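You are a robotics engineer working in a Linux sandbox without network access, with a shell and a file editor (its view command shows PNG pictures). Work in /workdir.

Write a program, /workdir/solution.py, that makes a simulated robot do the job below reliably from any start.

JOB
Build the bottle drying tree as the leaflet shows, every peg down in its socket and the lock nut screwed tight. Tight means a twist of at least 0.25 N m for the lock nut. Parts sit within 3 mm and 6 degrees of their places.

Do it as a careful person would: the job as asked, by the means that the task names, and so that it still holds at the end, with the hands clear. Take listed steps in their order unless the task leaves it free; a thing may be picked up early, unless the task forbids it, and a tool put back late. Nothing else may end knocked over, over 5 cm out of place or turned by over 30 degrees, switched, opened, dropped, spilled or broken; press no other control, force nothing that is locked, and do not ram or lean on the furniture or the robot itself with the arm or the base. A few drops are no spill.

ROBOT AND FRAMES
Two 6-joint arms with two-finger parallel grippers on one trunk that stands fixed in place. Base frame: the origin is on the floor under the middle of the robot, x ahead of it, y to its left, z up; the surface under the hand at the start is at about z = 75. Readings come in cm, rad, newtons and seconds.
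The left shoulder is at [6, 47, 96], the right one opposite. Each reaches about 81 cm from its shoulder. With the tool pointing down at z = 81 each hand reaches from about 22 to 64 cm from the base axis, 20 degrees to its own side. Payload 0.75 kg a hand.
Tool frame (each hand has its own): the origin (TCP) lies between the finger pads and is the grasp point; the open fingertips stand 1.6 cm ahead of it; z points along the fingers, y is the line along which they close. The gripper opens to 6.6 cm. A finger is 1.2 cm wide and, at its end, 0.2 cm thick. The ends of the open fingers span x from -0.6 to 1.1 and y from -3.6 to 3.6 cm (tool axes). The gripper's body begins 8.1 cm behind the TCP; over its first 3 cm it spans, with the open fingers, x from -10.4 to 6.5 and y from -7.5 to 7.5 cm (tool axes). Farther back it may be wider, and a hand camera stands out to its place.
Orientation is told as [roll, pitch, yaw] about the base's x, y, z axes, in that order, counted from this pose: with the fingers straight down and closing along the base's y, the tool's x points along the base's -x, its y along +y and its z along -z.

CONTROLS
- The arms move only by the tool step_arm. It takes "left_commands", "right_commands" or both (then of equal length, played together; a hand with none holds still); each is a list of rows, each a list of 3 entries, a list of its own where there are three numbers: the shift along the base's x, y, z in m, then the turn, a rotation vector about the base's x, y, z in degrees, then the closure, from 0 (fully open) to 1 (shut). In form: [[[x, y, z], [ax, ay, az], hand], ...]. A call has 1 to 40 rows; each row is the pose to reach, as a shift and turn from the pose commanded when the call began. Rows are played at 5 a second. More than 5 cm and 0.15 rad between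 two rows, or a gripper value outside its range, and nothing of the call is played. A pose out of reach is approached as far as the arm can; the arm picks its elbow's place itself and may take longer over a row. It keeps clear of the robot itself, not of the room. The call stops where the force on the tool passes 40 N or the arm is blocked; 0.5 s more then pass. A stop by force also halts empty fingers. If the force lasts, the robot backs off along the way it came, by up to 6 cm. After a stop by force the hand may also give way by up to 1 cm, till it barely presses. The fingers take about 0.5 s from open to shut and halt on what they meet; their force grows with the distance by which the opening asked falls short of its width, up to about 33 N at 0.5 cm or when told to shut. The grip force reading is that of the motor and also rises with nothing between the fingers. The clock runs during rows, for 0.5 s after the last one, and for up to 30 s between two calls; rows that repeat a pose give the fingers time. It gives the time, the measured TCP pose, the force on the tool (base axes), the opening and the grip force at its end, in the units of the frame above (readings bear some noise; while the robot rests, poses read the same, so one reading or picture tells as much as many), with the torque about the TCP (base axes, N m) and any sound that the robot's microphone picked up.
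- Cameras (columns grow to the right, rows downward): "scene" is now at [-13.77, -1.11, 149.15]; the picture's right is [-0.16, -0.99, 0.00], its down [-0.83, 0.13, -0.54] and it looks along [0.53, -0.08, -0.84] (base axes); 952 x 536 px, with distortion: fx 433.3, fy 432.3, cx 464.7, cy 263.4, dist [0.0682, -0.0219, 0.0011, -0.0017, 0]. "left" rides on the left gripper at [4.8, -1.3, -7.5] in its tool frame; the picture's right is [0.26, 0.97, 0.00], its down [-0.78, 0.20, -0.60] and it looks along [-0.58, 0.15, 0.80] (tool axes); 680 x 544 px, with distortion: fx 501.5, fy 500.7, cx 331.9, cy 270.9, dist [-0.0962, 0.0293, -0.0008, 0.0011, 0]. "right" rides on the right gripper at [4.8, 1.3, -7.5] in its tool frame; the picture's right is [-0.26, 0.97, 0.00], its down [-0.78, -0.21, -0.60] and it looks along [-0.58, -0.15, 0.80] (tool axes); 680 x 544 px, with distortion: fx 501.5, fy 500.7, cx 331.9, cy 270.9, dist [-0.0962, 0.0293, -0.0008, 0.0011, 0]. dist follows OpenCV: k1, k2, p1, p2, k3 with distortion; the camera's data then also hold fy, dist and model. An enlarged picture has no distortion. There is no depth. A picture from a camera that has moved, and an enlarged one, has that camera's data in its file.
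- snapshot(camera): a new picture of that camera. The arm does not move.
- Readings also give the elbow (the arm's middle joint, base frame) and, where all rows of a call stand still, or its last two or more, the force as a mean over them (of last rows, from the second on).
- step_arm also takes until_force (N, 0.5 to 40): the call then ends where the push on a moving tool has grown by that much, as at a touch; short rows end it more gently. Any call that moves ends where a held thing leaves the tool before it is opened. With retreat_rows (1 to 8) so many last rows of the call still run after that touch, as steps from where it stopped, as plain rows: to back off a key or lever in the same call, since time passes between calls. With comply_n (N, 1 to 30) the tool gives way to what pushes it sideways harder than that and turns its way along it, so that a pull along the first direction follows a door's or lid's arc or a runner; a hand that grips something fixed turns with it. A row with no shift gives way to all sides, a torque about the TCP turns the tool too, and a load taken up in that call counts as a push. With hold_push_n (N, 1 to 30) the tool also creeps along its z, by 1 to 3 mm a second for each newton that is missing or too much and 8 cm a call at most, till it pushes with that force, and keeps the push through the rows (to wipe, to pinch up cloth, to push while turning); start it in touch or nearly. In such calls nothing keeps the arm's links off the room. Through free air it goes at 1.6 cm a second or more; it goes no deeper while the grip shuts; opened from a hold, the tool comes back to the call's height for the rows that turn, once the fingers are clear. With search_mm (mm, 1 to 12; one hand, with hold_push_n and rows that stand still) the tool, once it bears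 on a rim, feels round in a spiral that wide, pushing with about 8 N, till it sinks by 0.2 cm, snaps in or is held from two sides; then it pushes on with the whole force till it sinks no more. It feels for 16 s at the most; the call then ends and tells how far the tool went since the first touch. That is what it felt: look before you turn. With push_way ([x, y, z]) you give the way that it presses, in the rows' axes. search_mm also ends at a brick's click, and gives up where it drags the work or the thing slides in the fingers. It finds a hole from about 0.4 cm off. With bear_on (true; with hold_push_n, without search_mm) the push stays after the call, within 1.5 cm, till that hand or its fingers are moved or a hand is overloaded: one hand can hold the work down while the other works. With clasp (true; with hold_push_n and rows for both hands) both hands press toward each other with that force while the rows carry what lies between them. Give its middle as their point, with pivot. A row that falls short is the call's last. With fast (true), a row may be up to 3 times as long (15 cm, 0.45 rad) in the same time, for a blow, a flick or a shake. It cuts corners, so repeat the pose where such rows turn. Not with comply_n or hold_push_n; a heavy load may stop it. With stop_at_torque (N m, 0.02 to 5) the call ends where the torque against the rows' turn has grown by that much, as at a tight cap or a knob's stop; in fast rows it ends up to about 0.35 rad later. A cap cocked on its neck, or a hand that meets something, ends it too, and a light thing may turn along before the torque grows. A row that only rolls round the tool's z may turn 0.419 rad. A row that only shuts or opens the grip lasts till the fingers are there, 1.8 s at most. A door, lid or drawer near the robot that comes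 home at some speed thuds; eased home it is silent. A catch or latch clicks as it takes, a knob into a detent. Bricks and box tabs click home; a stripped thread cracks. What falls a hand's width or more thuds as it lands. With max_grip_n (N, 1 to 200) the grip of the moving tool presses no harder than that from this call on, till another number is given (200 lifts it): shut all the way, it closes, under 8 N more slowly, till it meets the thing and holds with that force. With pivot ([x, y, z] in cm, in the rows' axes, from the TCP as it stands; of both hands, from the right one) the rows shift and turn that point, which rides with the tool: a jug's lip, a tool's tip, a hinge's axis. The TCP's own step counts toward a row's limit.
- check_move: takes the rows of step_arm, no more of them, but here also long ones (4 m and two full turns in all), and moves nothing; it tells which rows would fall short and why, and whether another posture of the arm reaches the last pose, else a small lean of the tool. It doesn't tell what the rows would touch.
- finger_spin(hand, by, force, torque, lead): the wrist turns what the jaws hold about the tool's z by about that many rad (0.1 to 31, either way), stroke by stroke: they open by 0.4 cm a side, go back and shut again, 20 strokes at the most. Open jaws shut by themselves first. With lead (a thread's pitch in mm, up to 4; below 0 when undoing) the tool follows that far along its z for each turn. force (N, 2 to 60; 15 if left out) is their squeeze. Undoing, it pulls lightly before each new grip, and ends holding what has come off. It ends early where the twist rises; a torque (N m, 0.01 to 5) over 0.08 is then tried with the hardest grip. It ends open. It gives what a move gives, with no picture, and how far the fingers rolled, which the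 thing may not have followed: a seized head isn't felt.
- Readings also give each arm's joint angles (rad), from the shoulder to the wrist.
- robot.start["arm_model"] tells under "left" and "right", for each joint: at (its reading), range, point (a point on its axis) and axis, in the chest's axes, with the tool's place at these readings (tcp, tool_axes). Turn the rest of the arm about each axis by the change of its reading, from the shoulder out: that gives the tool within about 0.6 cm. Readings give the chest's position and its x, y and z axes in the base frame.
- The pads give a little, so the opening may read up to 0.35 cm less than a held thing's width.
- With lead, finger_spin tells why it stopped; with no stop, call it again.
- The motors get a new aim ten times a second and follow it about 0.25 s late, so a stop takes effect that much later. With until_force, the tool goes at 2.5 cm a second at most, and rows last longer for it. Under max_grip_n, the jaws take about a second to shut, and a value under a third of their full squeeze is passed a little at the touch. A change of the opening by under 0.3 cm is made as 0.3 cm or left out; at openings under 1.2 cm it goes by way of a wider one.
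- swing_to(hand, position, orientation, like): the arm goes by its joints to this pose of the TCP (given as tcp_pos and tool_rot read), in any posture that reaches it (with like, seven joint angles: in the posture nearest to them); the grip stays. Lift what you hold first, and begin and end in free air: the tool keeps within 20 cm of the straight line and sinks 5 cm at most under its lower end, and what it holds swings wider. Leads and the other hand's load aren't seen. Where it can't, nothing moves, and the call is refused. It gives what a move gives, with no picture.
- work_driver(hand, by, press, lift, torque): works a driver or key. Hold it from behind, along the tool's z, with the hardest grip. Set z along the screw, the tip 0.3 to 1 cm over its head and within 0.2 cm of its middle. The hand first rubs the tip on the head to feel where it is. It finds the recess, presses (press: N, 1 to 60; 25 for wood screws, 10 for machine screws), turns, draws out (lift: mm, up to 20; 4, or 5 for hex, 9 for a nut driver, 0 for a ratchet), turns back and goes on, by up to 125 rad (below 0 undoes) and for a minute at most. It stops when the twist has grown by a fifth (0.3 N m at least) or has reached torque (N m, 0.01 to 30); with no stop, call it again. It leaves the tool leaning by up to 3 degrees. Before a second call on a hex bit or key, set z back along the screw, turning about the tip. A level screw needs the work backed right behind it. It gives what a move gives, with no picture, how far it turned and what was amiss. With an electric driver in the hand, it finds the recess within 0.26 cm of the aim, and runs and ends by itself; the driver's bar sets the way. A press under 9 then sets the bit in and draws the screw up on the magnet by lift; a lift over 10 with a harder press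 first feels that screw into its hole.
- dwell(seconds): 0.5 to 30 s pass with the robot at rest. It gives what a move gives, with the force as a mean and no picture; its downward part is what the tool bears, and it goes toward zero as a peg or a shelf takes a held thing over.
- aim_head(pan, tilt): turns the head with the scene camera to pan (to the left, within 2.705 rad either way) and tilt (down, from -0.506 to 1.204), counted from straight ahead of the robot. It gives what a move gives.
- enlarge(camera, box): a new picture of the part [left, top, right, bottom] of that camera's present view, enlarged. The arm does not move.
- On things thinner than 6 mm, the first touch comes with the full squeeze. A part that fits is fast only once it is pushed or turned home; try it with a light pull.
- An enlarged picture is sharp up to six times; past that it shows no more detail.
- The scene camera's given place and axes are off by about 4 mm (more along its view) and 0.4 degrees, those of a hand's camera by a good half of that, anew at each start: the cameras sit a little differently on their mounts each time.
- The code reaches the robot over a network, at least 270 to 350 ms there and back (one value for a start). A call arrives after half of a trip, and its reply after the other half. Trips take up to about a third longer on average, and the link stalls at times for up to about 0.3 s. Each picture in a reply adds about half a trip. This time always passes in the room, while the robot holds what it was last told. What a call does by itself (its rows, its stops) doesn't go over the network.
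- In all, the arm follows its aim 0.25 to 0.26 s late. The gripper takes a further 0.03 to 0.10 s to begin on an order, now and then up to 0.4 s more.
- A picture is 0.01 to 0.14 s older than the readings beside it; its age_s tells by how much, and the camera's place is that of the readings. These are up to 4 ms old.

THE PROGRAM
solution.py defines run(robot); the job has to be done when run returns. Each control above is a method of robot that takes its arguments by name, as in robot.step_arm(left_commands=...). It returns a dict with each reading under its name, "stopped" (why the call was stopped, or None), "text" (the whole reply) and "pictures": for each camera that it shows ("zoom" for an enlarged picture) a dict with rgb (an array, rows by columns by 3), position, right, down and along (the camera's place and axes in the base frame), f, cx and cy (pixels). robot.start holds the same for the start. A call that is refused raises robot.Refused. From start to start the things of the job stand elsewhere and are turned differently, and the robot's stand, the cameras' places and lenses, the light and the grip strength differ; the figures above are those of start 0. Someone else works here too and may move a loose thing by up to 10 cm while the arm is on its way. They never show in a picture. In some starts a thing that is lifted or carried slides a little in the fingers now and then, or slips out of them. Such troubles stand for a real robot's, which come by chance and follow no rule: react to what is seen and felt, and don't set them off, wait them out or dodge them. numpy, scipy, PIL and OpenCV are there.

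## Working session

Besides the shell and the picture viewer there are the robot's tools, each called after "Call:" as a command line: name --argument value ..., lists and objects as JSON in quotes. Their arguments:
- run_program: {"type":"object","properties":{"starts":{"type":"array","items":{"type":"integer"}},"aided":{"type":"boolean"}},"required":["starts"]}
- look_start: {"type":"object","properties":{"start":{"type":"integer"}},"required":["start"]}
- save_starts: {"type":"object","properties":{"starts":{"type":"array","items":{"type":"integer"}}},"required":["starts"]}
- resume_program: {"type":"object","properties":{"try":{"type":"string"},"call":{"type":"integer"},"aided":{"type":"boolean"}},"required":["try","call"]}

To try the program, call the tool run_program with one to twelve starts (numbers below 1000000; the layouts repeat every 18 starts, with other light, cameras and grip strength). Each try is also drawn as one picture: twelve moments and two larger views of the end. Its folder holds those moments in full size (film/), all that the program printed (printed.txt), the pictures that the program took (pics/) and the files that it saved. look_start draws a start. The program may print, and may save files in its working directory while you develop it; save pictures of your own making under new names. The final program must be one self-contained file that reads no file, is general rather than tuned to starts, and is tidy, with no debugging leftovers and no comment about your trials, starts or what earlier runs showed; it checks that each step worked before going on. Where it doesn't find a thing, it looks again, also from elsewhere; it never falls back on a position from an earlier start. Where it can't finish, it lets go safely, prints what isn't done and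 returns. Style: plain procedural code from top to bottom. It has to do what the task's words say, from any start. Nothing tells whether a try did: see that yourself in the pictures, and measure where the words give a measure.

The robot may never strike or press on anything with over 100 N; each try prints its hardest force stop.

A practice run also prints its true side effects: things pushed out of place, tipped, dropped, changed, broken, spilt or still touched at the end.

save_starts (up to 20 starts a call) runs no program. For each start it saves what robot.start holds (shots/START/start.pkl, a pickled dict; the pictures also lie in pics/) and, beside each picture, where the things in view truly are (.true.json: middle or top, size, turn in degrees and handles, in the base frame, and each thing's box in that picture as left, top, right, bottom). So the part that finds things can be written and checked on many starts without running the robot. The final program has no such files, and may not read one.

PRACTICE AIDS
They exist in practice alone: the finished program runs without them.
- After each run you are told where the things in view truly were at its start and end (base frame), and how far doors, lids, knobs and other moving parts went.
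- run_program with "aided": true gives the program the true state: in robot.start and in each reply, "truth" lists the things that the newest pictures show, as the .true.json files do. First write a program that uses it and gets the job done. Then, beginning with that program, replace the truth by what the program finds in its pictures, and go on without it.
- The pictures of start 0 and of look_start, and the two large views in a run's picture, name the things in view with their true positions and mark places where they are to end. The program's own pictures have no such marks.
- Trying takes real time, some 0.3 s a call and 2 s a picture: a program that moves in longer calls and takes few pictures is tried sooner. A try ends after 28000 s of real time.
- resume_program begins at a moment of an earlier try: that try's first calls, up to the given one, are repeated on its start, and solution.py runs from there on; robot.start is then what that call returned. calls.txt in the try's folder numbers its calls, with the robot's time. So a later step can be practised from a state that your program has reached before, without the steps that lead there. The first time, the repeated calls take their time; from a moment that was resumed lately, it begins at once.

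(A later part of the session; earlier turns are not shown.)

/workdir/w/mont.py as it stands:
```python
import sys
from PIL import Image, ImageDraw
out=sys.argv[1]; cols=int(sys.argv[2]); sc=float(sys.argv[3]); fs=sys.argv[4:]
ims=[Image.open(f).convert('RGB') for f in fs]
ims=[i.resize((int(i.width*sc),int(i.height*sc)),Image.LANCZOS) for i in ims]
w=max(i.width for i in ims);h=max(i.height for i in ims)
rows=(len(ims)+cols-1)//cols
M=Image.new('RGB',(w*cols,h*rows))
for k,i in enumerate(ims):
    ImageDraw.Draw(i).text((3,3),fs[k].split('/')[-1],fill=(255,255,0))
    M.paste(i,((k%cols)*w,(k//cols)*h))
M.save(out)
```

View /workdir/runs/034_start225/film.png

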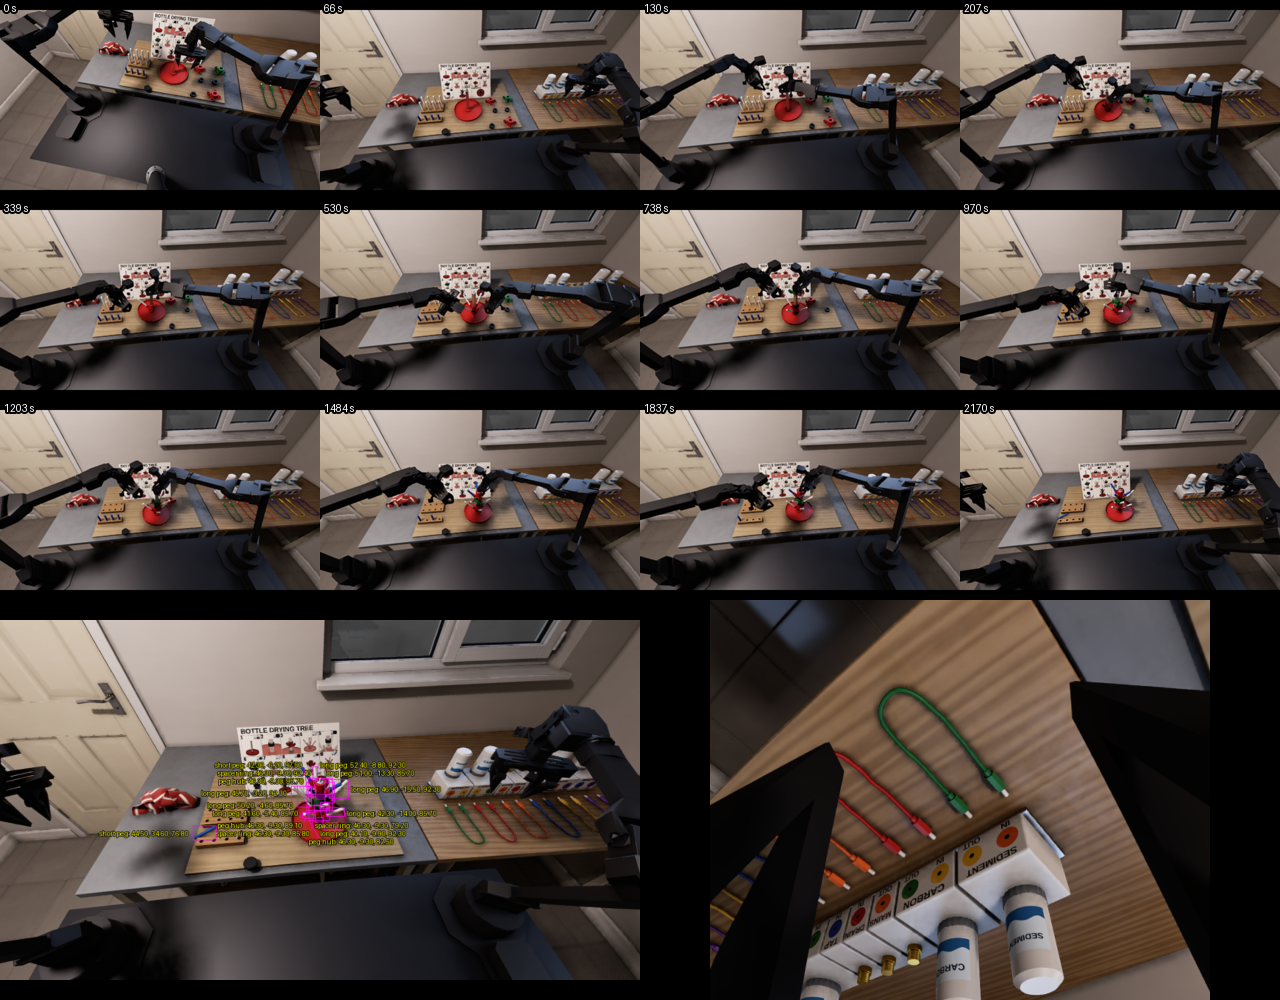

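View /workdir/runs/034_start228/film.png

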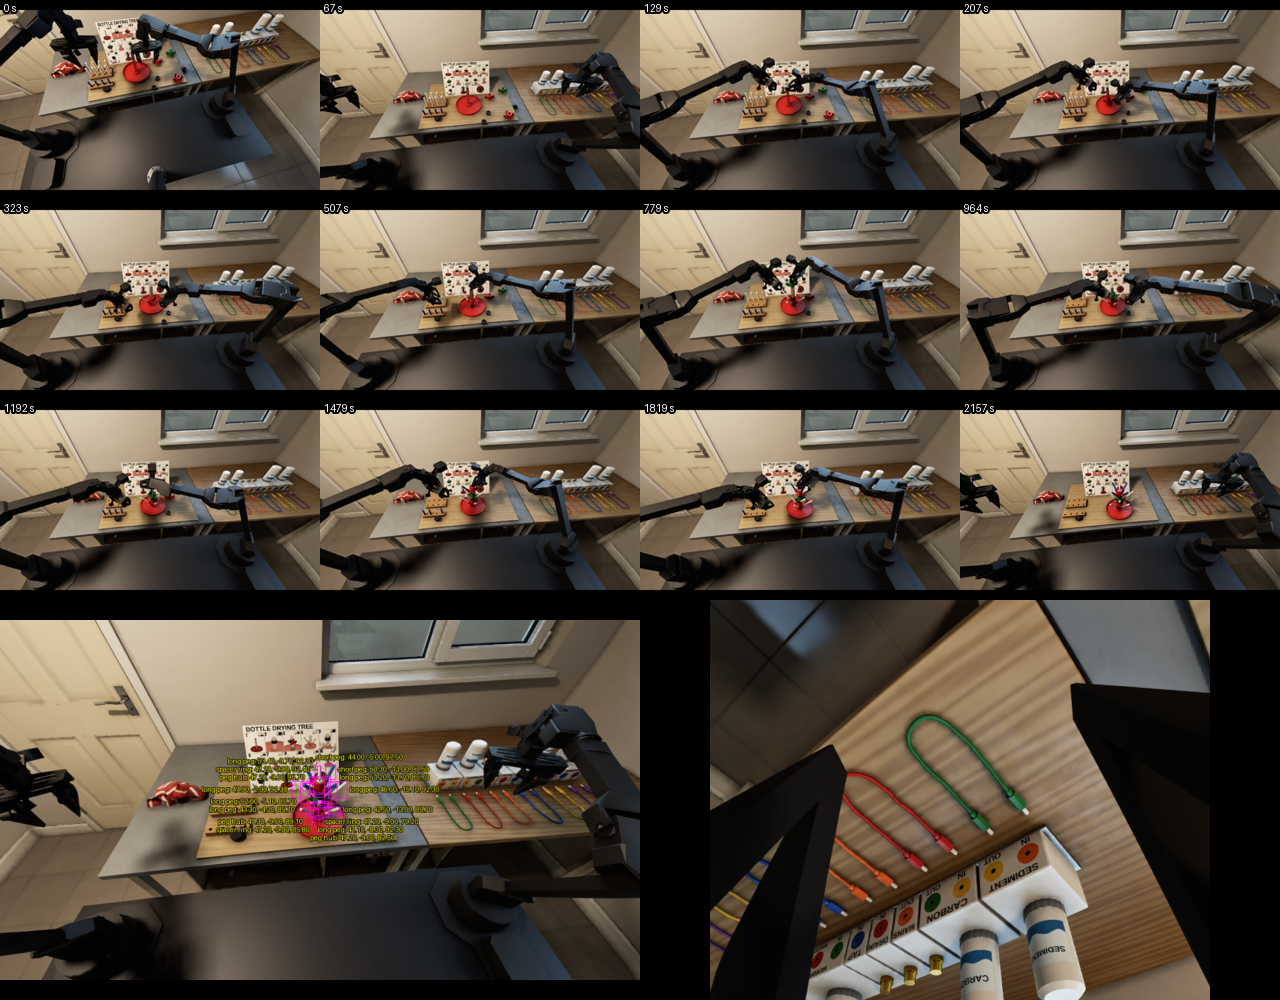

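```bash
cd /workdir && for s in 225 228; do echo == $s; ls runs/034_start$s/pics | grep png | tail -60 | tr '\n' ' '; echo; ls runs/034_start$s/pics | grep png | wc -l; tail -130 runs/034_start$s/calls.txt | awk '{printf "%s:%s:%s ", $1,$2,$4}'; echo; done; cat w/debug.py; ls w
```

```text
== 225
806_zoom.png 810_right.png 811_left.png 823_left.png 824_right.png 825_zoom.png 828_right.png 829_left.png 839_left.png 840_right.png 841_zoom.png 844_right.png 845_left.png 856_left.png 857_right.png 858_zoom.png 863_left.png 869_left.png 870_right.png 875_left.png 876_right.png 877_left.png 878_right.png 881_left.png 882_right.png 883_left.png 884_right.png 886_left.png 887_right.png 888_left.png 890_right.png 895_left.png 896_right.png 897_left.png 898_right.png 904_left.png 905_right.png 906_left.png 907_right.png 911_zoom.png 912_zoom.png 913_zoom.png 917_left.png 918_right.png 919_left.png 920_right.png 926_zoom.png 927_zoom.png 928_zoom.png 932_left.png 933_right.png 934_left.png 935_right.png 940_zoom.png 941_zoom.png 942_zoom.png 946_left.png 947_right.png 948_left.png 949_right.png 
274
764:1765.5:enlarge 765:1768.1:step_arm 766:1775.3:step_arm 767:1775.6:snapshot 768:1776.1:snapshot 769:1779.5:step_arm 770:1781.5:step_arm 771:1782.7:step_arm 772:1784.2:step_arm 773:1792.7:step_arm 774:1800.9:step_arm 775:1809.2:step_arm 776:1810.6:step_arm 777:1813.7:step_arm 778:1814.0:snapshot 779:1820.6:snapshot 780:1821.1:enlarge 781:1823.8:step_arm 782:1829.5:step_arm 783:1829.8:snapshot 784:1830.3:snapshot 785:1833.7:step_arm 786:1835.8:step_arm 787:1837.0:step_arm 788:1838.5:step_arm 789:1845.0:step_arm 790:1851.2:step_arm 791:1857.5:step_arm 792:1858.9:step_arm 793:1862.0:step_arm 794:1862.4:snapshot 795:1867.0:snapshot 796:1867.5:enlarge 797:1872.9:step_arm 798:1874.3:step_arm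 799:1875.9:step_arm 800:1880.4:step_arm 801:1880.8:snapshot 802:1883.2:step_arm 803:1885.3:step_arm 804:1886.8:step_arm 805:1889.1:step_arm 806:1894.9:step_arm 807:1895.3:snapshot 808:1895.8:snapshot 809:1900.3:step_arm 810:1901.6:step_arm 811:1902.8:step_arm 812:1904.2:step_arm 813:1904.5:snapshot 814:1905.0:snapshot 815:1909.4:snapshot 816:1909.9:snapshot 817:1914.8:step_arm 818:1916.8:step_arm 819:1917.2:snapshot 820:1917.7:snapshot 821:1922.1:snapshot 822:1922.6:snapshot 823:1929.8:step_arm 824:1930.1:snapshot 825:1930.6:snapshot 826:1935.4:snapshot 827:1935.9:snapshot 828:1942.1:step_arm 829:1943.4:step_arm 830:1944.7:step_arm 831:1945.9:step_arm 832:1946.2:snapshot 833:1946.8:snapshot 834:1952.1:snapshot 835:1952.6:snapshot 836:1958.5:step_arm 837:1961.0:step_arm 838:1962.8:step_arm 839:1965.1:step_arm 840:1968.9:step_arm 841:1969.2:snapshot 842:1969.7:snapshot 843:1974.9:snapshot 844:1975.4:snapshot 845:1982.2:step_arm 846:1990.0:step_arm 847:1995.3:step_arm 848:1995.6:enlarge 849:1996.1:enlarge 850:1996.7:enlarge 851:2006.0:step_arm 852:2012.2:step_arm 853:2018.0:step_arm 854:2018.4:snapshot 855:2018.9:snapshot 856:2024.4:snapshot 857:2024.9:snapshot 858:2031.6:step_arm 859:2037.8:step_arm 860:2043.8:step_arm 861:2049.1:step_arm 862:2049.4:enlarge 863:2050.0:enlarge 864:2050.5:enlarge 865:2059.8:step_arm 866:2066.0:step_arm 867:2071.9:step_arm 868:2072.2:snapshot 869:2072.7:snapshot 870:2078.6:snapshot 871:2079.1:snapshot 872:2086.1:step_arm 873:2092.3:step_arm 874:2098.3:step_arm 875:2103.6:step_arm 876:2103.9:enlarge 877:2104.4:enlarge 878:2104.9:enlarge 879:2114.3:step_arm 880:2120.5:step_arm 881:2126.4:step_arm 882:2126.8:snapshot 883:2127.3:snapshot 884:2133.6:snapshot 885:2134.1:snapshot 886:2141.2:step_arm 887:2146.6:step_arm 888:2151.9:step_arm 889:2154.8:step_arm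 890:2156.6:step_arm 891:2159.5:step_arm 892:2164.2:step_arm 893:2169.4:step_arm 
== 228
783_left.png 784_right.png 786_left.png 787_right.png 793_left.png 794_right.png 799_left.png 800_right.png 805_right.png 806_left.png 818_left.png 819_right.png 820_zoom.png 824_right.png 825_left.png 836_left.png 837_right.png 838_zoom.png 843_left.png 852_left.png 853_right.png 858_left.png 859_right.png 862_left.png 863_right.png 867_left.png 868_right.png 873_left.png 881_left.png 882_right.png 883_left.png 884_right.png 889_zoom.png 890_zoom.png 891_zoom.png 895_left.png 896_right.png 897_left.png 898_right.png 903_zoom.png 904_zoom.png 905_zoom.png 910_left.png 911_right.png 912_left.png 913_right.png 918_zoom.png 919_zoom.png 920_zoom.png 924_left.png 925_right.png 926_left.png 927_right.png 932_zoom.png 933_zoom.png 934_zoom.png 938_left.png 939_right.png 940_left.png 941_right.png 
268
754:1780.3:step_arm 755:1783.4:step_arm 756:1783.9:snapshot 757:1790.7:snapshot 758:1791.3:enlarge 759:1795.4:step_arm 760:1796.7:step_arm 761:1802.1:step_arm 762:1802.5:snapshot 763:1803.1:snapshot 764:1806.6:step_arm 765:1807.9:step_arm 766:1810.1:step_arm 767:1811.4:step_arm 768:1812.8:step_arm 769:1819.1:step_arm 770:1825.2:step_arm 771:1827.0:step_arm 772:1830.1:step_arm 773:1830.4:snapshot 774:1835.4:snapshot 775:1836.0:enlarge 776:1840.3:step_arm 777:1841.9:step_arm 778:1843.6:step_arm 779:1848.1:step_arm 780:1848.5:snapshot 781:1851.1:step_arm 782:1853.0:step_arm 783:1854.3:step_arm 784:1855.7:step_arm 785:1857.0:step_arm 786:1858.6:step_arm 787:1861.0:step_arm 788:1866.7:step_arm 789:1867.2:snapshot 790:1867.8:snapshot 791:1870.9:step_arm 792:1872.2:step_arm 793:1873.5:step_arm 794:1874.8:step_arm 795:1875.2:snapshot 796:1875.8:snapshot 797:1878.8:step_arm 798:1881.0:step_arm 799:1881.3:snapshot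 800:1881.9:snapshot 801:1885.8:step_arm 802:1887.2:step_arm 803:1889.8:step_arm 804:1890.2:snapshot 805:1890.8:snapshot 806:1899.6:step_arm 807:1905.2:step_arm 808:1907.1:step_arm 809:1913.5:step_arm 810:1913.8:snapshot 811:1916.3:step_arm 812:1918.4:step_arm 813:1920.5:step_arm 814:1922.8:step_arm 815:1929.0:step_arm 816:1934.2:step_arm 817:1934.5:snapshot 818:1935.2:snapshot 819:1938.5:snapshot 820:1939.0:snapshot 821:1943.8:step_arm 822:1949.1:step_arm 823:1954.0:step_arm 824:1959.0:step_arm 825:1959.5:enlarge 826:1960.1:enlarge 827:1960.7:enlarge 828:1969.6:step_arm 829:1974.7:step_arm 830:1979.9:step_arm 831:1980.3:snapshot 832:1980.9:snapshot 833:1984.7:snapshot 834:1985.3:snapshot 835:1990.1:step_arm 836:1995.3:step_arm 837:2000.4:step_arm 838:2005.6:step_arm 839:2006.0:enlarge 840:2006.7:enlarge 841:2007.3:enlarge 842:2016.2:step_arm 843:2021.3:step_arm 844:2026.6:step_arm 845:2027.2:snapshot 846:2027.8:snapshot 847:2031.9:snapshot 848:2032.5:snapshot 849:2037.5:step_arm 850:2042.6:step_arm 851:2047.7:step_arm 852:2052.8:step_arm 853:2053.3:enlarge 854:2053.8:enlarge 855:2054.4:enlarge 856:2063.9:step_arm 857:2069.0:step_arm 858:2074.2:step_arm 859:2074.7:snapshot 860:2075.3:snapshot 861:2078.4:snapshot 862:2079.2:snapshot 863:2083.3:step_arm 864:2088.5:step_arm 865:2093.6:step_arm 866:2098.7:step_arm 867:2099.1:enlarge 868:2099.7:enlarge 869:2100.2:enlarge 870:2109.6:step_arm 871:2114.7:step_arm 872:2119.9:step_arm 873:2120.3:snapshot 874:2120.9:snapshot 875:2125.0:snapshot 876:2125.6:snapshot 877:2130.7:step_arm 878:2137.1:step_arm 879:2140.7:step_arm 880:2142.2:step_arm 881:2145.1:step_arm 882:2151.6:step_arm 883:2156.7:step_arm 


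# ======== development only
import pickle, time, os
np.set_printoptions(precision=2,suppress=True,linewidth=200)
LOG=open('log.txt','w'); T0=time.time(); DBG={'n':0,'job':None}
def log(*a):
    j=DBG['job']; print('[%5.0f %5.0f]'%(j['reply']['time_s'] if j else 0,time.time()-T0),*a,file=LOG,flush=True)
_new_job=new_job
def new_job(robot):
    DBG['job']=_new_job(robot); return DBG['job']
def lean(job):
    return {k:v for k,v in job.items() if k not in('robot','overview','reply')}
_look=look; _fit=fit; _observe=observe
def fit(job,views,groups,start=None):
    k={'start':start}
    if not DBG.get('obs'): return _fit(job,views,groups,**k)
    DBG['n']+=start is None; n=DBG['n']; things=[t for g in groups for t in g]
    if start is None: dump('f%03d.pkl'%n,job,views,groups)
    before=[pose_of(job,t) for t in things]; cam=[v['pose'] for v in views]
    r=_fit(job,views,groups,**k); m=job['mean']; job['mean']=r['mean']; follow(job,views); o=[]
    for t,b in zip(things,before):
        if t['seen']>150:
            d=twist_to(b,pose_of(job,t)); o.append('%s %.2f/%d'%(t['kind'],t['match'],t['seen'])+(' d%.2f,%.1f'%(norm(d[:3]),norm(d[3:])/DEG) if norm(d[:3])>.1 or norm(d[3:])>.02 else ''))
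    log('fit',n,'surprise %.1f'%r['surprise'],'cam',' '.join('%.2f,%.2f'%(norm(twist_to(c,v['pose'])[:3]),norm(twist_to(c,v['pose'])[3:])/DEG) for c,v in zip(cam,views)),'|',' '.join(o))
    job['mean']=m; follow(job,views)
    return r
def observe(job,*a,**k):
    DBG['obs']=1
    try: r=_observe(job,*a,**k)
    finally: DBG['obs']=0
    if not r: log('  REJECTED')
    return r
_take_in=take_in
def take_in(job,reply):
    t=reply.get('text','')
    if reply.get('stopped') or 'sound' in t.lower() or 'heard' in t.lower(): log('  REPLY',reply.get('stopped'),[l for l in t.split('\n') if not l.startswith(('left_','right_','chest','head','time'))])
    return _take_in(job,reply)
_play=play; MOT=open('motion.txt','w')
def play(job,arm,aims,**k):
    try: return _play(job,arm,aims,**k)
    finally:
        h=arm['hand']; r=job['reply']
        print(r['time_s'],SIDE[h],int(bool(r['stopped']) or bool(k)),*np.round(np.r_[arm['aim'],arm['read'],arm['ways'],r[h+'_force'],r[h+'_moment'],joint_error(job,arm)],5),file=MOT,flush=True)
def status(job,arm,goal=None,tag=''):
    h=arm['hand']; r=job['reply']; p=pose_of(job,arm)
    log(tag,h,'tcp',p[:3,3],'' if goal is None else 'miss %s %s'%(twist_to(goal,p)[:3],twist_to(goal,p)[3:]/DEG),'F',r[h+'_force'],'M',r[h+'_moment'],'w',arm['width'],'lead',np.round((arm['aim']-arm['read'])*1000).astype(int),''.join('+' if w>0 else '-' for w in arm['ways']))
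def traced(name):
    f=globals()[name]
    def g(job,*a,**k):
        r=f(job,*a,**k); arm=next((x for x in a if isinstance(x,dict) and 'hand' in x),None); goal=next((x for x in a if isinstance(x,np.ndarray) and x.shape==(4,4)),None)
        if arm is not None: status(job,arm,goal,name+('' if r is None else ' %s'%np.round(r,2)))
        return r
    globals()[name]=g
for _n in ('travel','go','settle','set_grip'): traced(_n)
class Counted:
    def __init__(s,robot,n=0): s.r=robot; s.n=n; s.start=robot.start; s.Refused=robot.Refused
    def __getattr__(s,name):
        f=getattr(s.r,name)
        def g(**k):
            s.n+=1; return f(**k)
        return g
_new_job2=new_job
def new_job(robot): return _new_job2(Counted(robot))
START=int(os.getcwd().split('start')[-1].split('_')[0]) if 'start' in os.getcwd() else 0
def wrapf(name,after):
    f=globals()[name]
    def g(job,*a,**k):
        t=time.process_time(); r=f(job,*a,**k); log(name.upper(),after(job,r,*a,**k),'cpu %.1f'%(time.process_time()-t)); return r
    globals()[name]=g
def _g(job,part,grip): P=pose_of(job,part); return '%s %s az %.0f tilt %.0f'%(part['kind'],P[:3,3],heading(-(P@grip)[:3,0])/DEG,angle(grip[:3,2],-Z)/DEG)
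def _b(job): P=pose_of(job,job['base']); return 'base %s %.1f'%(P[:3,3],heading(P[:3,0])/DEG)
def _rel(job,part,M=None): P=inv(pose_of(job,job['base']) if M is None else M)@pose_of(job,part); return str(np.r_[P[:3,3],np.array([*P[:2,2],wrap(4*heading(P[:3,0]))/4])/DEG])
wrapf('plan_sleeve',lambda job,r,arm,kind:_g(job,*r[1:3])+' down %s'%np.array(way_down(job,surroundings(job,arm),kind,r[2])))
wrapf('plan_peg',lambda job,r,*a:_g(job,*r[1:3])+' pads %s'%(r[2]@frame(PAD))[:3,3])
wrapf('plan_nut',lambda job,r,*a:r[0]['hand']+' '+_g(job,*r[1:3]))
wrapf('plan_turn',lambda job,r,arm,turn:'%.0f '%(turn/DEG)+('none' if r is None else '%.0f tilt %.0f'%(r[0]/DEG,angle(r[1][:3,2],-Z)/DEG)))
wrapf('plan_strokes',lambda job,r:'%s tilt %.0f'%(r[0]['hand'],r[1]/DEG))
_tb=turn_base
def turn_base(job,arm,turn,tool):
    a=on_post(job,0)
    _tb(job,arm,turn,tool); d=twist_to(a,on_post(job,0)); log('TURNED','level %.0f'%stack_top(job),'tilt %.0f'%(angle(tool[:3,2],-Z)/DEG),'stretch %.1f'%max(norm(to_wrist('right',turned(job,y)@tool)) for y in (0,turn)),'asked %.0f got %.0f eff %.2f'%(turn/DEG,d[5]/DEG,d[5]/turn),'shift',DBG['shift'][:2],'moved',d[:2],_b(job))
_ps=plan_shift
def plan_shift(job,arm): DBG['shift']=_ps(job,arm); return DBG['shift']
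_ta=twists_along
def twists_along(job,arm,poses):
    for t in _ta(job,arm,poses):
        log('TWIST %.2f'%t,'w',arm['width'],'az %.0f'%(heading(pose_of(job,arm)[:3,2])/DEG)); yield t
wrapf('present_socket',lambda job,r,hub:'%.0f'%(bearing(job,hub,r)/DEG))
wrapf('look_at_held',lambda job,r,arm,part,*a:'%s %.2f pads %s rel %s'%(part['kind'],part['match'],np.r_[(grip_of(job,arm,part)@frame(PAD))[:3,3],heading(-grip_of(job,arm,part)[:3,0])/DEG,angle(grip_of(job,arm,part)[:3,2],-Z)/DEG],_rel(job,part)))
wrapf('press',lambda job,r,arm,part,*a:_rel(job,part)+' F %s'%job['reply'][arm['hand']+'_force'])
wrapf('slip_on',lambda job,r,*a:r)
wrapf('lower_sleeve',lambda job,r,arm,part,yaw,low:'%s %.2f low %.1f %s %s'%(part['kind'],part['match'],low,_rel(job,part),_b(job)))
wrapf('seat_peg',lambda job,r,arm,peg,hub,yaw:'%.2f %s %s'%(peg['match'],_rel(job,peg,in_socket(job,hub,peg['socket'],0)),_b(job)))
wrapf('begin_stroke',lambda job,r,arm,tilt,az:'h %.2f %.0f..%.0f %s'%(nut_height(job),az[0]/DEG,az[-1]/DEG,_b(job)))
wrapf('bear',lambda job,r,arm,poses,*a,**k:'miss %s M %s w %s'%(twist_to(poses[-1],pose_of(job,arm))*[1,1,1,57.3,57.3,57.3],job['reply'][arm['hand']+'_moment'],arm['width']))
wrapf('hunt',lambda job,r,*a:'missing %s | '%[t['kind'] for t in missing(job)]+' '.join('%s %.2f %s'%(t['kind'],t.get('match',0),np.round(pose_of(job,t)[:2,3],1)) for t in job['things'] if t['parent'] is job['board']))
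_find_lost=find_lost
def dump(name,job,views,groups):
    shapes=[t.pop('shape') for t in job['all']]; d=lean(job); d['overview']={k:v for k,v in job['overview'].items() if k in('camera','focal','centre','dist','pose')}
    V=[{k:(cv2.imencode('.png',v)[1] if k=='rgb' else v) for k,v in w.items() if k in('camera','rgb','focal','centre','dist','screens','pose')} for w in views]
    pickle.dump((d,V,groups),open(name,'wb'))
    for t,s in zip(job['all'],shapes): t['shape']=s
def find_lost(job,views,enough):
    DBG['n']+=1; dump('f%03d.pkl'%DBG['n'],job,views,[]); r=_find_lost(job,views,enough); log('find_lost',DBG['n'],[t['kind'] for t in missing(job)])
_next=next_step
def next_step(job,after):
    log('STEP',progress(job)+1,after)
    if job['reply']['time_s']>3300: print('CAP'); job['tight']=True; return
    try: return _next(job,after)
    except Exception as e: log('TROUBLE',repr(e)); raise
a.png
an2.py
an3.py
an4.py
an5.py
b.png
ba.py
cam.py
d1.txt
d2.txt
debug.py
det.py
dev.py
dims.py
dims2.py
dry.py
dry_before.txt
e1.py
e10.py
e11.py
e12.py
e13.py
e14.py
e15.py
e16.py
e17.py
e2.py
e3.py
e4.py
e5.py
e6.py
e7.py
e8.py
e9.py
feas.py
kp.py
kp2.py
lf.py
lib0.py
lying.py
lying2.py
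lying3.py
mont.py
mot.py
nutplan.py
o1.txt
o2.txt
ov.py
p1.py
p2.py
p3.py
p4.py
p5.py
p6.py
p7.py
pnp.pkl
refind.py
reg.py
rf.py
sheet0.png
sheet1.png
sheet2.png
slides.py
sub.py
t.py
t1.py
t2.py
t3.py
t4.py
t5.py
turns.py
zf.py
```

```bash
cd /workdir && P=runs/034_start225/pics; python w/mont.py w/a.png 4 0.6 $P/863_left.png $P/869_left.png $P/870_right.png $P/875_left.png $P/876_right.png $P/881_left.png $P/882_right.png $P/886_left.png $P/887_right.png $P/895_left.png $P/896_right.png $P/904_left.png; P=runs/034_start228/pics; python w/mont.py w/b.png 3 0.75 $P/873_left.png $P/881_left.png $P/882_right.png $P/895_left.png $P/896_right.png $P/939_right.png
```

```text
(no output)
```

View /workdir/w/a.png

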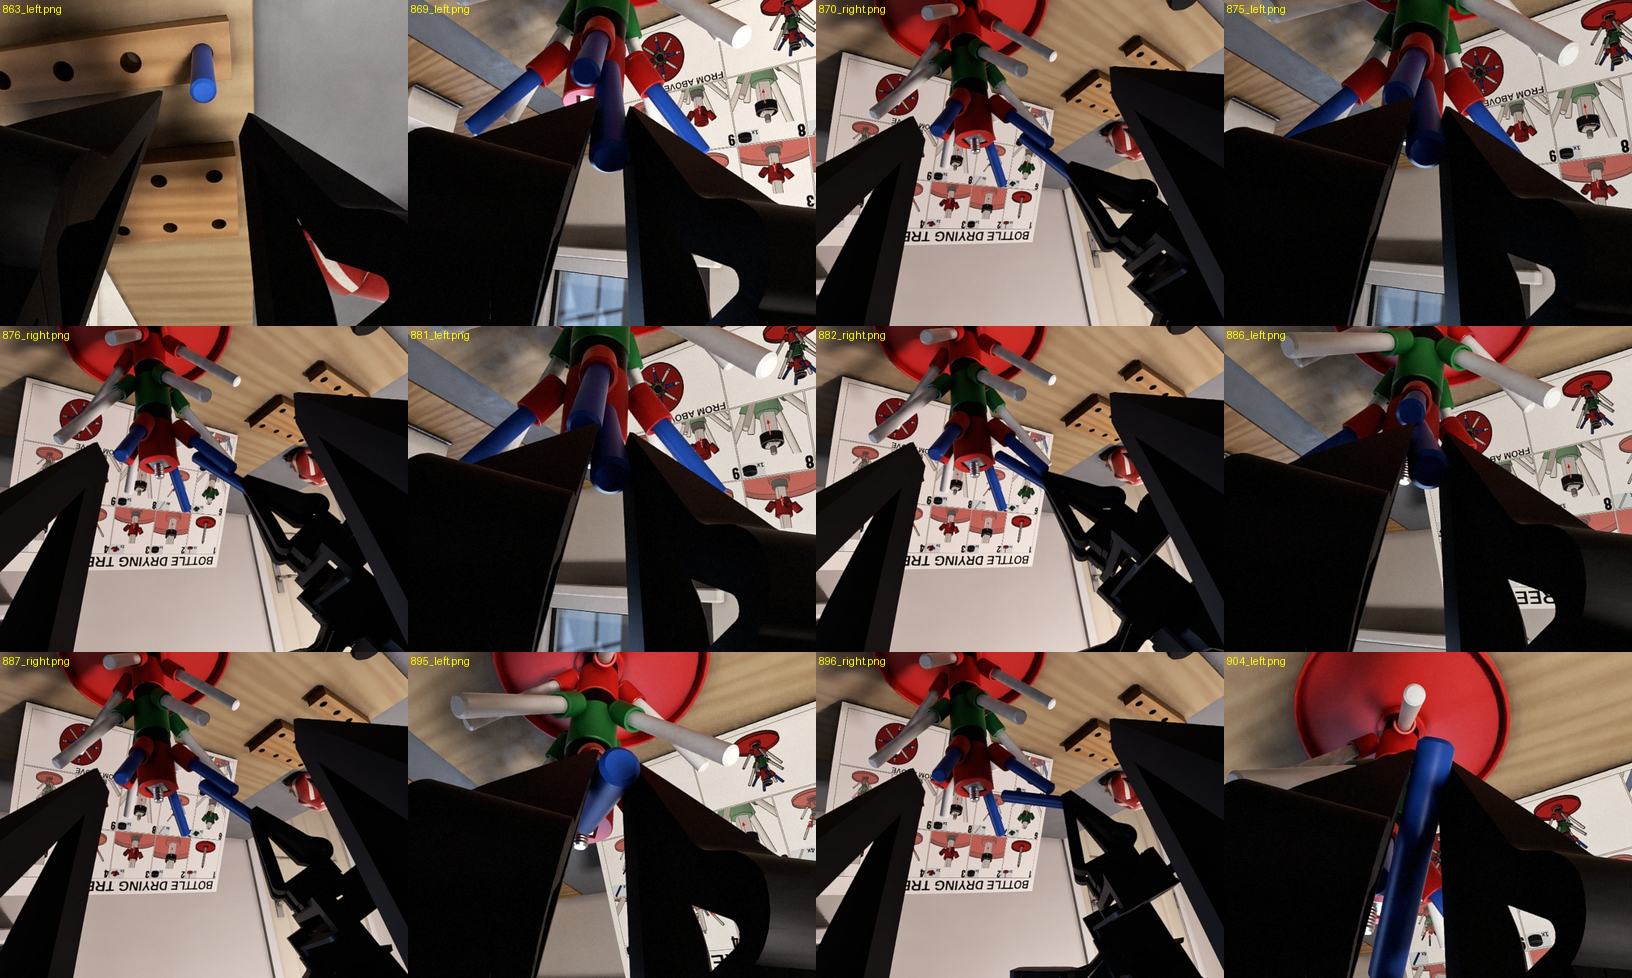

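View /workdir/w/b.png

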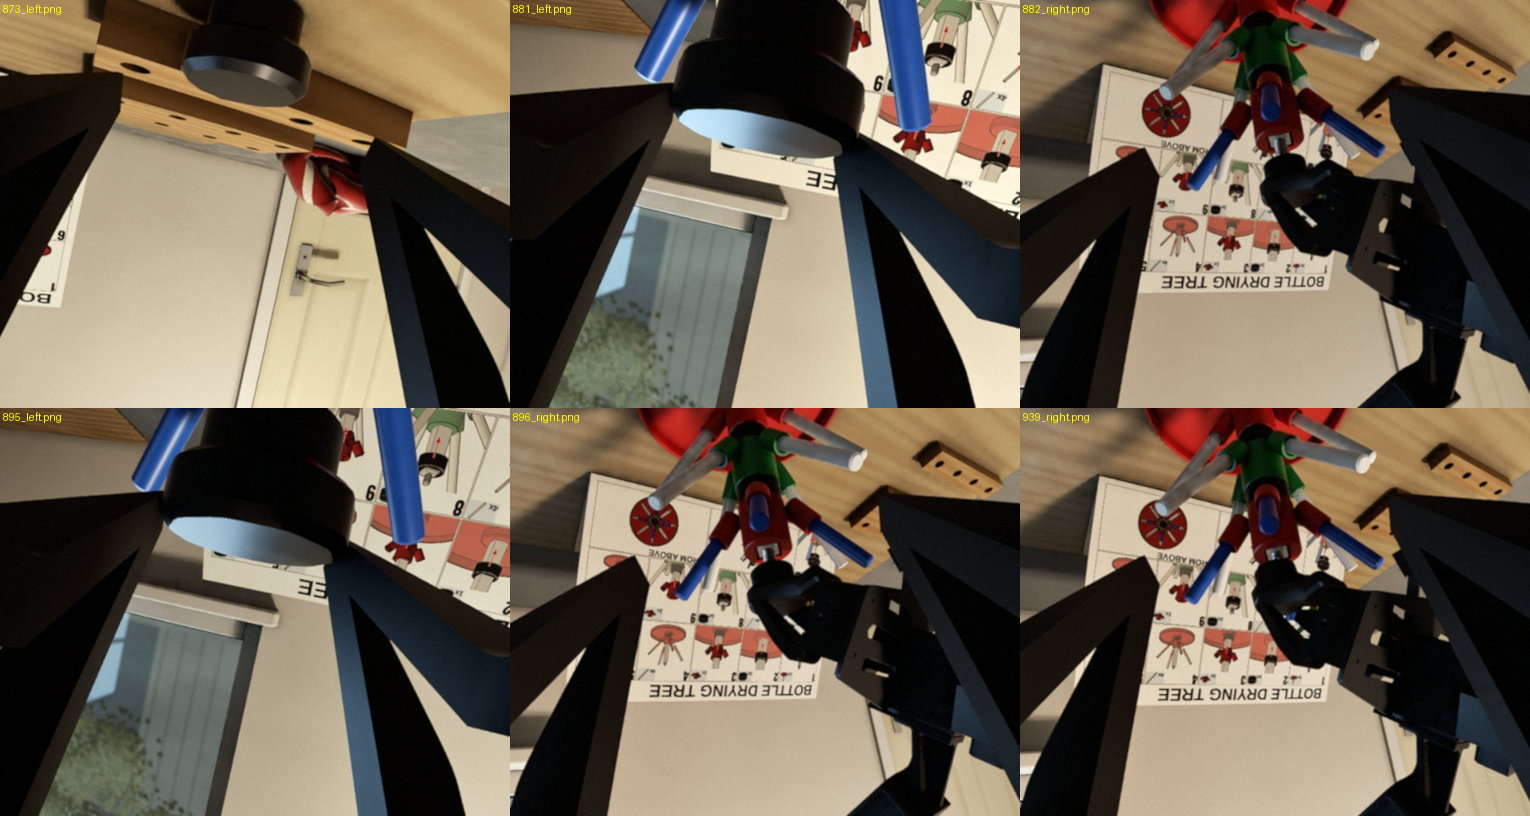

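```bash
cd /workdir && cat w/dev.py; cat w/e17.py; cat w/rf.py; cat runs/034_start228/pics/881_left.json; echo; grep -h -E "PLAN_NUT" runs/03[13]_*/log.txt; grep -h -E "LOOK_AT_HELD nut" runs/03[13]_*/log.txt | awk '{print $5,$6}' | tr '\n' ' '
```

```text
import glob,json,pickle,sys,time,os
from PIL import Image
for _f in sorted(glob.glob('/workdir/src/[0-9]*.py')): exec(compile(open(_f).read(),_f,'exec'))
np.set_printoptions(precision=2,suppress=True,linewidth=200)
def loadpic(path):
    path=path[:-4] if path.endswith('.png') else path
    d=json.load(open(path+'.json')); d['rgb']=np.array(Image.open(path+'.png').convert('RGB')); return d
class Fake:
    def __init__(s,n): s.start=pickle.load(open(f'/workdir/shots/{n%18}/start.pkl','rb'))
def survey_job(run,n):
    job=new_job(Fake(n)); fs=sorted(glob.glob(f'/workdir/runs/{run}_start{n}/pics/*.png'))[3:]
    for h,arm in job['arms'].items(): arm['read']=backward(h,frame([28,-58*SIDE[h],108],tool_axes(-0.4*SIDE[h],0)))
    P=[loadpic(f) for f in fs[:4]]; cam=job['cameras']['scene']; cam['anchor']=told_pose(P[0])
    V=[make_view(job,cam,p) for p in P]; job['overview']=V[0]
    return job,V
def truth(n): return json.load(open(f'/workdir/shots/{n%18}/pics/000_scene.true.json'))['things']
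def overlay(job,view,things,sc=1,crop=False):
    follow(job,[view])
    im=cv2.resize(view['rgb'],None,fx=sc,fy=sc,interpolation=cv2.INTER_CUBIC); allp=[]
    for t in things:
        k=shown(job,view,t)
        if len(k)==0: continue
        P,uv,n,d,l=outline(view,t['shape'],pose_of(job,t),k); gap,cl=seek_edges(view,uv,n,1.2); allp.append(uv)
        for (u,v),g,c in zip(uv,gap,cl):
            cv2.circle(im,(int((u+.5)*sc*16-8),int((v+.5)*sc*16-8)),18,(0,255,0) if abs(g)<1.8 and c>.25 else (0,200,255),-1,cv2.LINE_AA,4)
    if crop and allp:
        a=np.vstack(allp)*sc; lo=np.maximum(a.min(0)-25,0).astype(int); hi=(a.max(0)+25).astype(int); im=im[lo[1]:hi[1],lo[0]:hi[0]]
    return im
def sheet(ims,path,cols=3,cell=None):
    if cell:
        ims=[cv2.resize(i,None,fx=min(cell/i.shape[1],cell/i.shape[0]),fy=min(cell/i.shape[1],cell/i.shape[0]),interpolation=cv2.INTER_AREA) for i in ims]
    w=max(i.shape[1] for i in ims);h=max(i.shape[0] for i in ims)
    M=np.zeros((h*((len(ims)+cols-1)//cols),w*cols,3),np.uint8)
    for k,i in enumerate(ims): M[k//cols*h:k//cols*h+i.shape[0],k%cols*w:k%cols*w+i.shape[1]]=i
    Image.fromarray(M).save(path)
POST={0:(47,-10.4),2:(57,-5.4),6:(57,-5.4),3:(47,-15.4),16:(47,-15.4),8:(52,-5.4),11:(52,-5.4),17:(52,-5.4),9:(47,-.4),12:(52,-.4)}
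def post(n): return np.array([*POST.get(n%18,(47,-5.4)),76.2])
def loadfit(run,n):
    job,views,groups=pickle.load(open(f'/workdir/runs/{run}/f{n:03d}.pkl','rb'))
    job.setdefault('all',job['things'])
    for t in job['all']: t['shape']=SHAPES[t['kind']]; t.setdefault('placed',False); t.setdefault('lost',False)
    for v in views:
        if v['rgb'].ndim<3: v['rgb']=cv2.imdecode(v['rgb'],1)
        v['soft']=cv2.GaussianBlur(v['rgb'].astype(np.float32),(0,0),0.9)
    return job,views,groups

ORDER=['nut']; K=START%4; ONCE={'n':0}
stack_top=lambda job: 21.8
_on_stud=on_stud
def on_stud(job,nut,depth):
    r=_on_stud(job,nut,depth); log('ON_STUD',r,_rel(job,nut))
    if depth>0.1 and ONCE['n']==0:
        ONCE['n']=1
        if K==2: raise Trouble('test')
        return False
    return r
_holds=holds_on
def holds_on(job,arm,nut):
    r=False if K==3 else _holds(job,arm,nut); log('HOLDS',r,_rel(job,nut)); return r
_start=start_nut
def start_nut(job,arm,nut,yaws):
    return _start(job,arm,nut,yaws[:1].repeat(3) if K==1 and ONCE['n']==0 else yaws)
def run_nut_down(job,arm,tilt,azimuths):
    for _ in range(2):
        poses=begin_stroke(job,arm,tilt,azimuths); grip_nut(job,arm); bear(job,arm,poses,-2*Z,PAD); set_grip(job,arm,NUT_OPENING)
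    begin_stroke(job,arm,tilt,azimuths); go(job,arm,pose_of(job,arm)@frame(-7*Z)); job['tight']=True; raise Trouble('test over')
# rf.py run n [n..] : replay fits; overlay before/after
exec(open('w/dev.py').read())
ims=[]; both=os.environ.get('BOTH'); crop=bool(os.environ.get('CROP'))
for n in sys.argv[2:]:
    job,views,groups=loadfit(sys.argv[1],int(n)); T=[t for g in groups for t in g]
    if both: ims+=[overlay(job,v,T,crop=crop) for v in views]
    t0=time.time(); r=fit(job,views,groups); adopt(job,r); print(n,'%.1fs'%(time.time()-t0),'surprise %.1f'%r['surprise'],' '.join('%s %.2f/%d'%(t['kind'],t['match'],t['seen']) for t in T if t['seen']>150))
    ims+=[overlay(job,v,T,crop=crop) for v in views]
sheet(ims,'w/a.png',int(os.environ.get('COLS',2)),int(os.environ.get('CELL',700)))
{"position": [36.35, -8.4, 104.76], "right": [0.2225, 0.9441, -0.2433], "down": [-0.0269, 0.2554, 0.9665], "along": [0.9746, -0.2085, 0.0823], "f": 501.5, "cx": 331.9, "cy": 270.9, "fy": 500.7, "dist": [-0.0962, 0.0293, -0.0008, 0.0011, 0], "model": "radial", "age_s": 0.028}
[ 1796  3862] PLAN_NUT right nut [29.86 -5.4  76.39] az -0 tilt 30 cpu 0.8
[ 1901  4129] PLAN_NUT right nut [39.6   1.09 76.24] az 15 tilt 40 cpu 0.8
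[ 1784  3634] PLAN_NUT right nut [28.63  9.26 76.08] az 106 tilt 35 cpu 0.8
[ 1945  3888] PLAN_NUT right nut [29.91 -9.81 76.15] az -61 tilt 40 cpu 0.9
[ 1883  3953] PLAN_NUT right nut [30.14  2.74 76.07] az 2 tilt 30 cpu 0.8
[ 1851  3839] PLAN_NUT right nut [40.4   4.34 76.29] az 15 tilt 40 cpu 1.0
[ 1815  3798] PLAN_NUT right nut [38.27 16.13 76.36] az 45 tilt 50 cpu 0.9
[ 1838  3845] PLAN_NUT right nut [32.47 13.49 75.95] az 44 tilt 40 cpu 0.8
[ 1871  3867] PLAN_NUT left nut [39.   24.5  76.24] az 16 tilt 55 cpu 0.3
[ 1785  3960] PLAN_NUT right nut [41.7  10.66 76.11] az 30 tilt 45 cpu 1.2
[ 1689  3618] PLAN_NUT right nut [31.23 -2.79 76.  ] az 0 tilt 40 cpu 0.9
[ 1916  4065] PLAN_NUT right nut [35.25 -8.6  76.32] az 1 tilt 40 cpu 0.5
[ 1978  4790] PLAN_NUT right nut [35.87 16.48 76.29] az 45 tilt 50 cpu 1.0
[ 1712  3979] PLAN_NUT left nut [38.94 24.48 76.31] az 16 tilt 55 cpu 0.6
[ 1781  4021] PLAN_NUT right nut [41.65 10.6  76.06] az 31 tilt 45 cpu 1.2
[ 1750  4016] PLAN_NUT right nut [28.06  2.4  76.12] az 31 tilt 20 cpu 1.3
[ 1774  4155] PLAN_NUT left nut [42.96 13.83 76.28] az -0 tilt 55 cpu 0.5
[ 1847  4349] PLAN_NUT right nut [31.28 -2.76 76.01] az 0 tilt 40 cpu 1.2
[ 1786  4243] PLAN_NUT right nut [29.86 -5.41 76.36] az -0 tilt 30 cpu 1.3
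[ 1814  4141] PLAN_NUT right nut [30.95 12.49 76.16] az 91 tilt 35 cpu 1.2
[ 1873  4547] PLAN_NUT right nut [39.64  1.04 76.13] az 15 tilt 40 cpu 1.1
[ 1902  4614] PLAN_NUT right nut [43.9   7.52 76.11] az 30 tilt 40 cpu 0.9
[ 1848  4189] PLAN_NUT right nut [40.45  4.32 76.19] az 14 tilt 40 cpu 1.1
[ 2236  5240] PLAN_NUT right nut [29.7   3.21 76.15] az 29 tilt 30 cpu 0.9
[ 1682  3878] PLAN_NUT right nut [29.09 16.08 76.13] az 91 tilt 40 cpu 0.9
nut 0.73 nut 0.72 nut 0.61 nut 0.76 nut 0.73 nut 0.61 nut 0.74 nut 0.73 nut 0.62 nut 0.77 nut 0.77 nut 0.69 nut 0.75 nut 0.67 nut 0.60 nut 0.77 nut 0.75 nut 0.62 nut 0.74 nut 0.74 nut 0.59 nut 0.71 nut 0.72 nut 0.63 nut 0.59 nut 0.56 nut 0.70 nut 0.71 nut 0.70 nut 0.61 nut 0.77 nut 0.78 nut 0.63 nut 0.76 nut 0.73 nut 0.60 nut 0.79 nut 0.77 nut 0.68 nut 0.71 nut 0.70 nut 0.69 nut 0.75 nut 0.75 nut 0.58 nut 0.75 nut 0.74 nut 0.67 nut 0.71 nut 0.68 nut 0.69 nut 0.73 nut 0.74 nut 0.64 nut 0.73 nut 0.71 nut 0.60 nut 0.74 nut 0.73 nut 0.66 nut 0.73 nut 0.73 nut 0.65 nut 0.67 nut 0.69 nut 0.60 nut 0.73 nut 0.75 nut 0.63 nut 0.74 nut 0.76 nut 0.66 
```

```bash
cd /workdir && export OMP_NUM_THREADS=1; for r in 033_start102 031_start84 033_start96; do echo == $r; grep -A28 "PLAN_NUT" runs/$r/log.txt | grep -E "fit|LOOK_AT|PLAN" | cut -c1-330; done
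```

```text
== 033_start102
[ 1712  3979] PLAN_NUT left nut [38.94 24.48 76.31] az 16 tilt 55 cpu 0.6
[ 1720  3991] fit 115 surprise 1.2 cam 0.05,0.10 | nut 0.71/1032 d0.13,0.0
[ 1720  3992] fit 115 surprise 1.2 cam 0.05,0.10 | nut 0.71/1037 d0.13,0.0
[ 1741  4031] fit 116 surprise 4.0 cam 0.06,0.10 0.03,0.15 | base 0.61/625 red 0.87/983 red 0.72/368 green 0.80/826 long 0.93/256 long 0.78/245 long 0.60/340 long 0.82/282 short 0.92/225 short 0.77/442 short 0.96/457 nut 0.71/1610
[ 1741  4031] LOOK_AT_HELD nut 0.71 pads [ 0.1   0.03  2.38 14.87 54.91] rel [ 0.06 -0.04 24.71 -0.13 -0.    5.42] cpu 1.3
[ 1746  4045] fit 117 surprise 3.7 cam 0.03,0.12 0.03,0.08 | base 0.50/644 red 0.77/1374 red 0.76/361 green 0.81/828 long 0.96/244 long 0.81/245 long 0.47/282 long 0.85/283 short 0.89/404 short 0.94/496 nut 0.70/1623
[ 1746  4045] LOOK_AT_HELD nut 0.70 pads [ 0.09  0.02  2.39 14.54 54.99] rel [ 0.08 -0.   23.64 -0.03 -0.1   5.4 ] cpu 1.2
[ 1759  4100] fit 118 surprise 2.9 cam 0.06,0.13 0.01,0.05 | base 0.49/474 red 0.73/1445 red 0.58/340 green 0.82/831 long 0.95/238 long 0.94/247 long 0.78/290 short 0.91/226 short 0.87/402 short 0.90/514 nut 0.69/1807
[ 1759  4100] LOOK_AT_HELD nut 0.69 pads [ 0.11  0.03  2.4  14.51 54.85] rel [-0.01 -0.02 22.88 -0.22  0.07 35.92] cpu 1.3
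== 031_start84
[ 1871  3867] PLAN_NUT left nut [39.   24.5  76.24] az 16 tilt 55 cpu 0.3
[ 1879  3880] fit 121 surprise 1.4 cam 0.03,0.09 | nut 0.62/1144 d0.15,0.1
[ 1879  3880] fit 121 surprise 1.4 cam 0.03,0.09 | nut 0.62/1144 d0.15,0.1
[ 1879  3880] fit 121 surprise 1.4 cam 0.03,0.09 | nut 0.62/1144 d0.15,0.1
[ 1904  3919] fit 122 surprise 4.3 cam 0.05,0.05 0.05,0.11 | base 0.75/617 ring 0.95/150 red 0.63/425 red 0.84/989 green 0.84/822 long 0.90/204 long 0.91/195 long 0.76/259 long 0.82/272 long 0.63/283 short 0.92/219 short 0.77/494 short 0.70/433 nut 0.59/1560 d0.12,2.6
[ 1904  3919] LOOK_AT_HELD nut 0.59 pads [ 0.15  0.07  2.36 15.23 53.03] rel [-0.34  0.05 24.99  1.71 -2.49 16.15] cpu 1.0
[ 1907  3928] fit 123 surprise 2.8 cam 0.09,0.09 0.01,0.03 | base 0.65/633 ring 0.95/150 red 0.72/415 red 0.73/1569 green 0.86/823 long 0.88/205 long 0.86/195 long 0.81/259 long 0.79/272 long 0.63/153 short 0.70/543 short 0.61/447 nut 0.56/1572 d0.11,0.2
[ 1907  3929] fit 123 surprise 2.8 cam 0.09,0.09 0.01,0.03 | base 0.66/633 ring 0.95/150 red 0.72/415 red 0.72/1570 green 0.86/823 long 0.88/205 long 0.86/195 long 0.81/259 long 0.79/272 long 0.63/153 short 0.70/543 short 0.61/447 nut 0.56/1572 d0.11,0.2
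[ 1907  3929] LOOK_AT_HELD nut 0.56 pads [ 0.16  0.06  2.37 15.05 52.99] rel [ 0.04  0.01 23.53 -0.37 -0.12 15.58] cpu 1.8
== 033_start96
[ 1848  4189] PLAN_NUT right nut [40.45  4.32 76.19] az 14 tilt 40 cpu 1.1
[ 1862  4209] fit 118 surprise 3.2 cam 0.04,0.17 | base 0.85/1088 long 0.76/196 nut 0.72/1220
[ 1892  4267] fit 119 surprise 1.8 cam 0.02,0.09 0.03,0.08 | base 0.58/698 red 0.65/351 red 0.86/1584 green 0.83/842 long 0.89/272 long 0.54/268 long 0.80/216 long 0.81/206 short 0.89/223 short 0.92/564 short 0.92/405 nut 0.67/1951
[ 1892  4267] LOOK_AT_HELD nut 0.67 pads [ 0.04  0.01  2.31 15.29 40.  ] rel [-0.01  0.06 24.34 -0.16 -0.42 39.77] cpu 1.1
[ 1899  4287] fit 120 surprise 10.0 cam 0.02,0.02 0.07,0.20 | base 0.56/592 red 0.66/351 red 0.83/1761 green 0.83/841 long 0.90/272 long 0.59/267 long 0.71/267 long 0.77/206 short 0.89/222 short 0.92/507 short 0.91/373 nut 0.69/1937 d0.10,0.3
[ 1899  4287] LOOK_AT_HELD nut 0.69 pads [ 0.03  0.    2.32 15.45 39.99] rel [ 0.01  0.08 23.61 -0.02 -0.12 39.97] cpu 1.0
```

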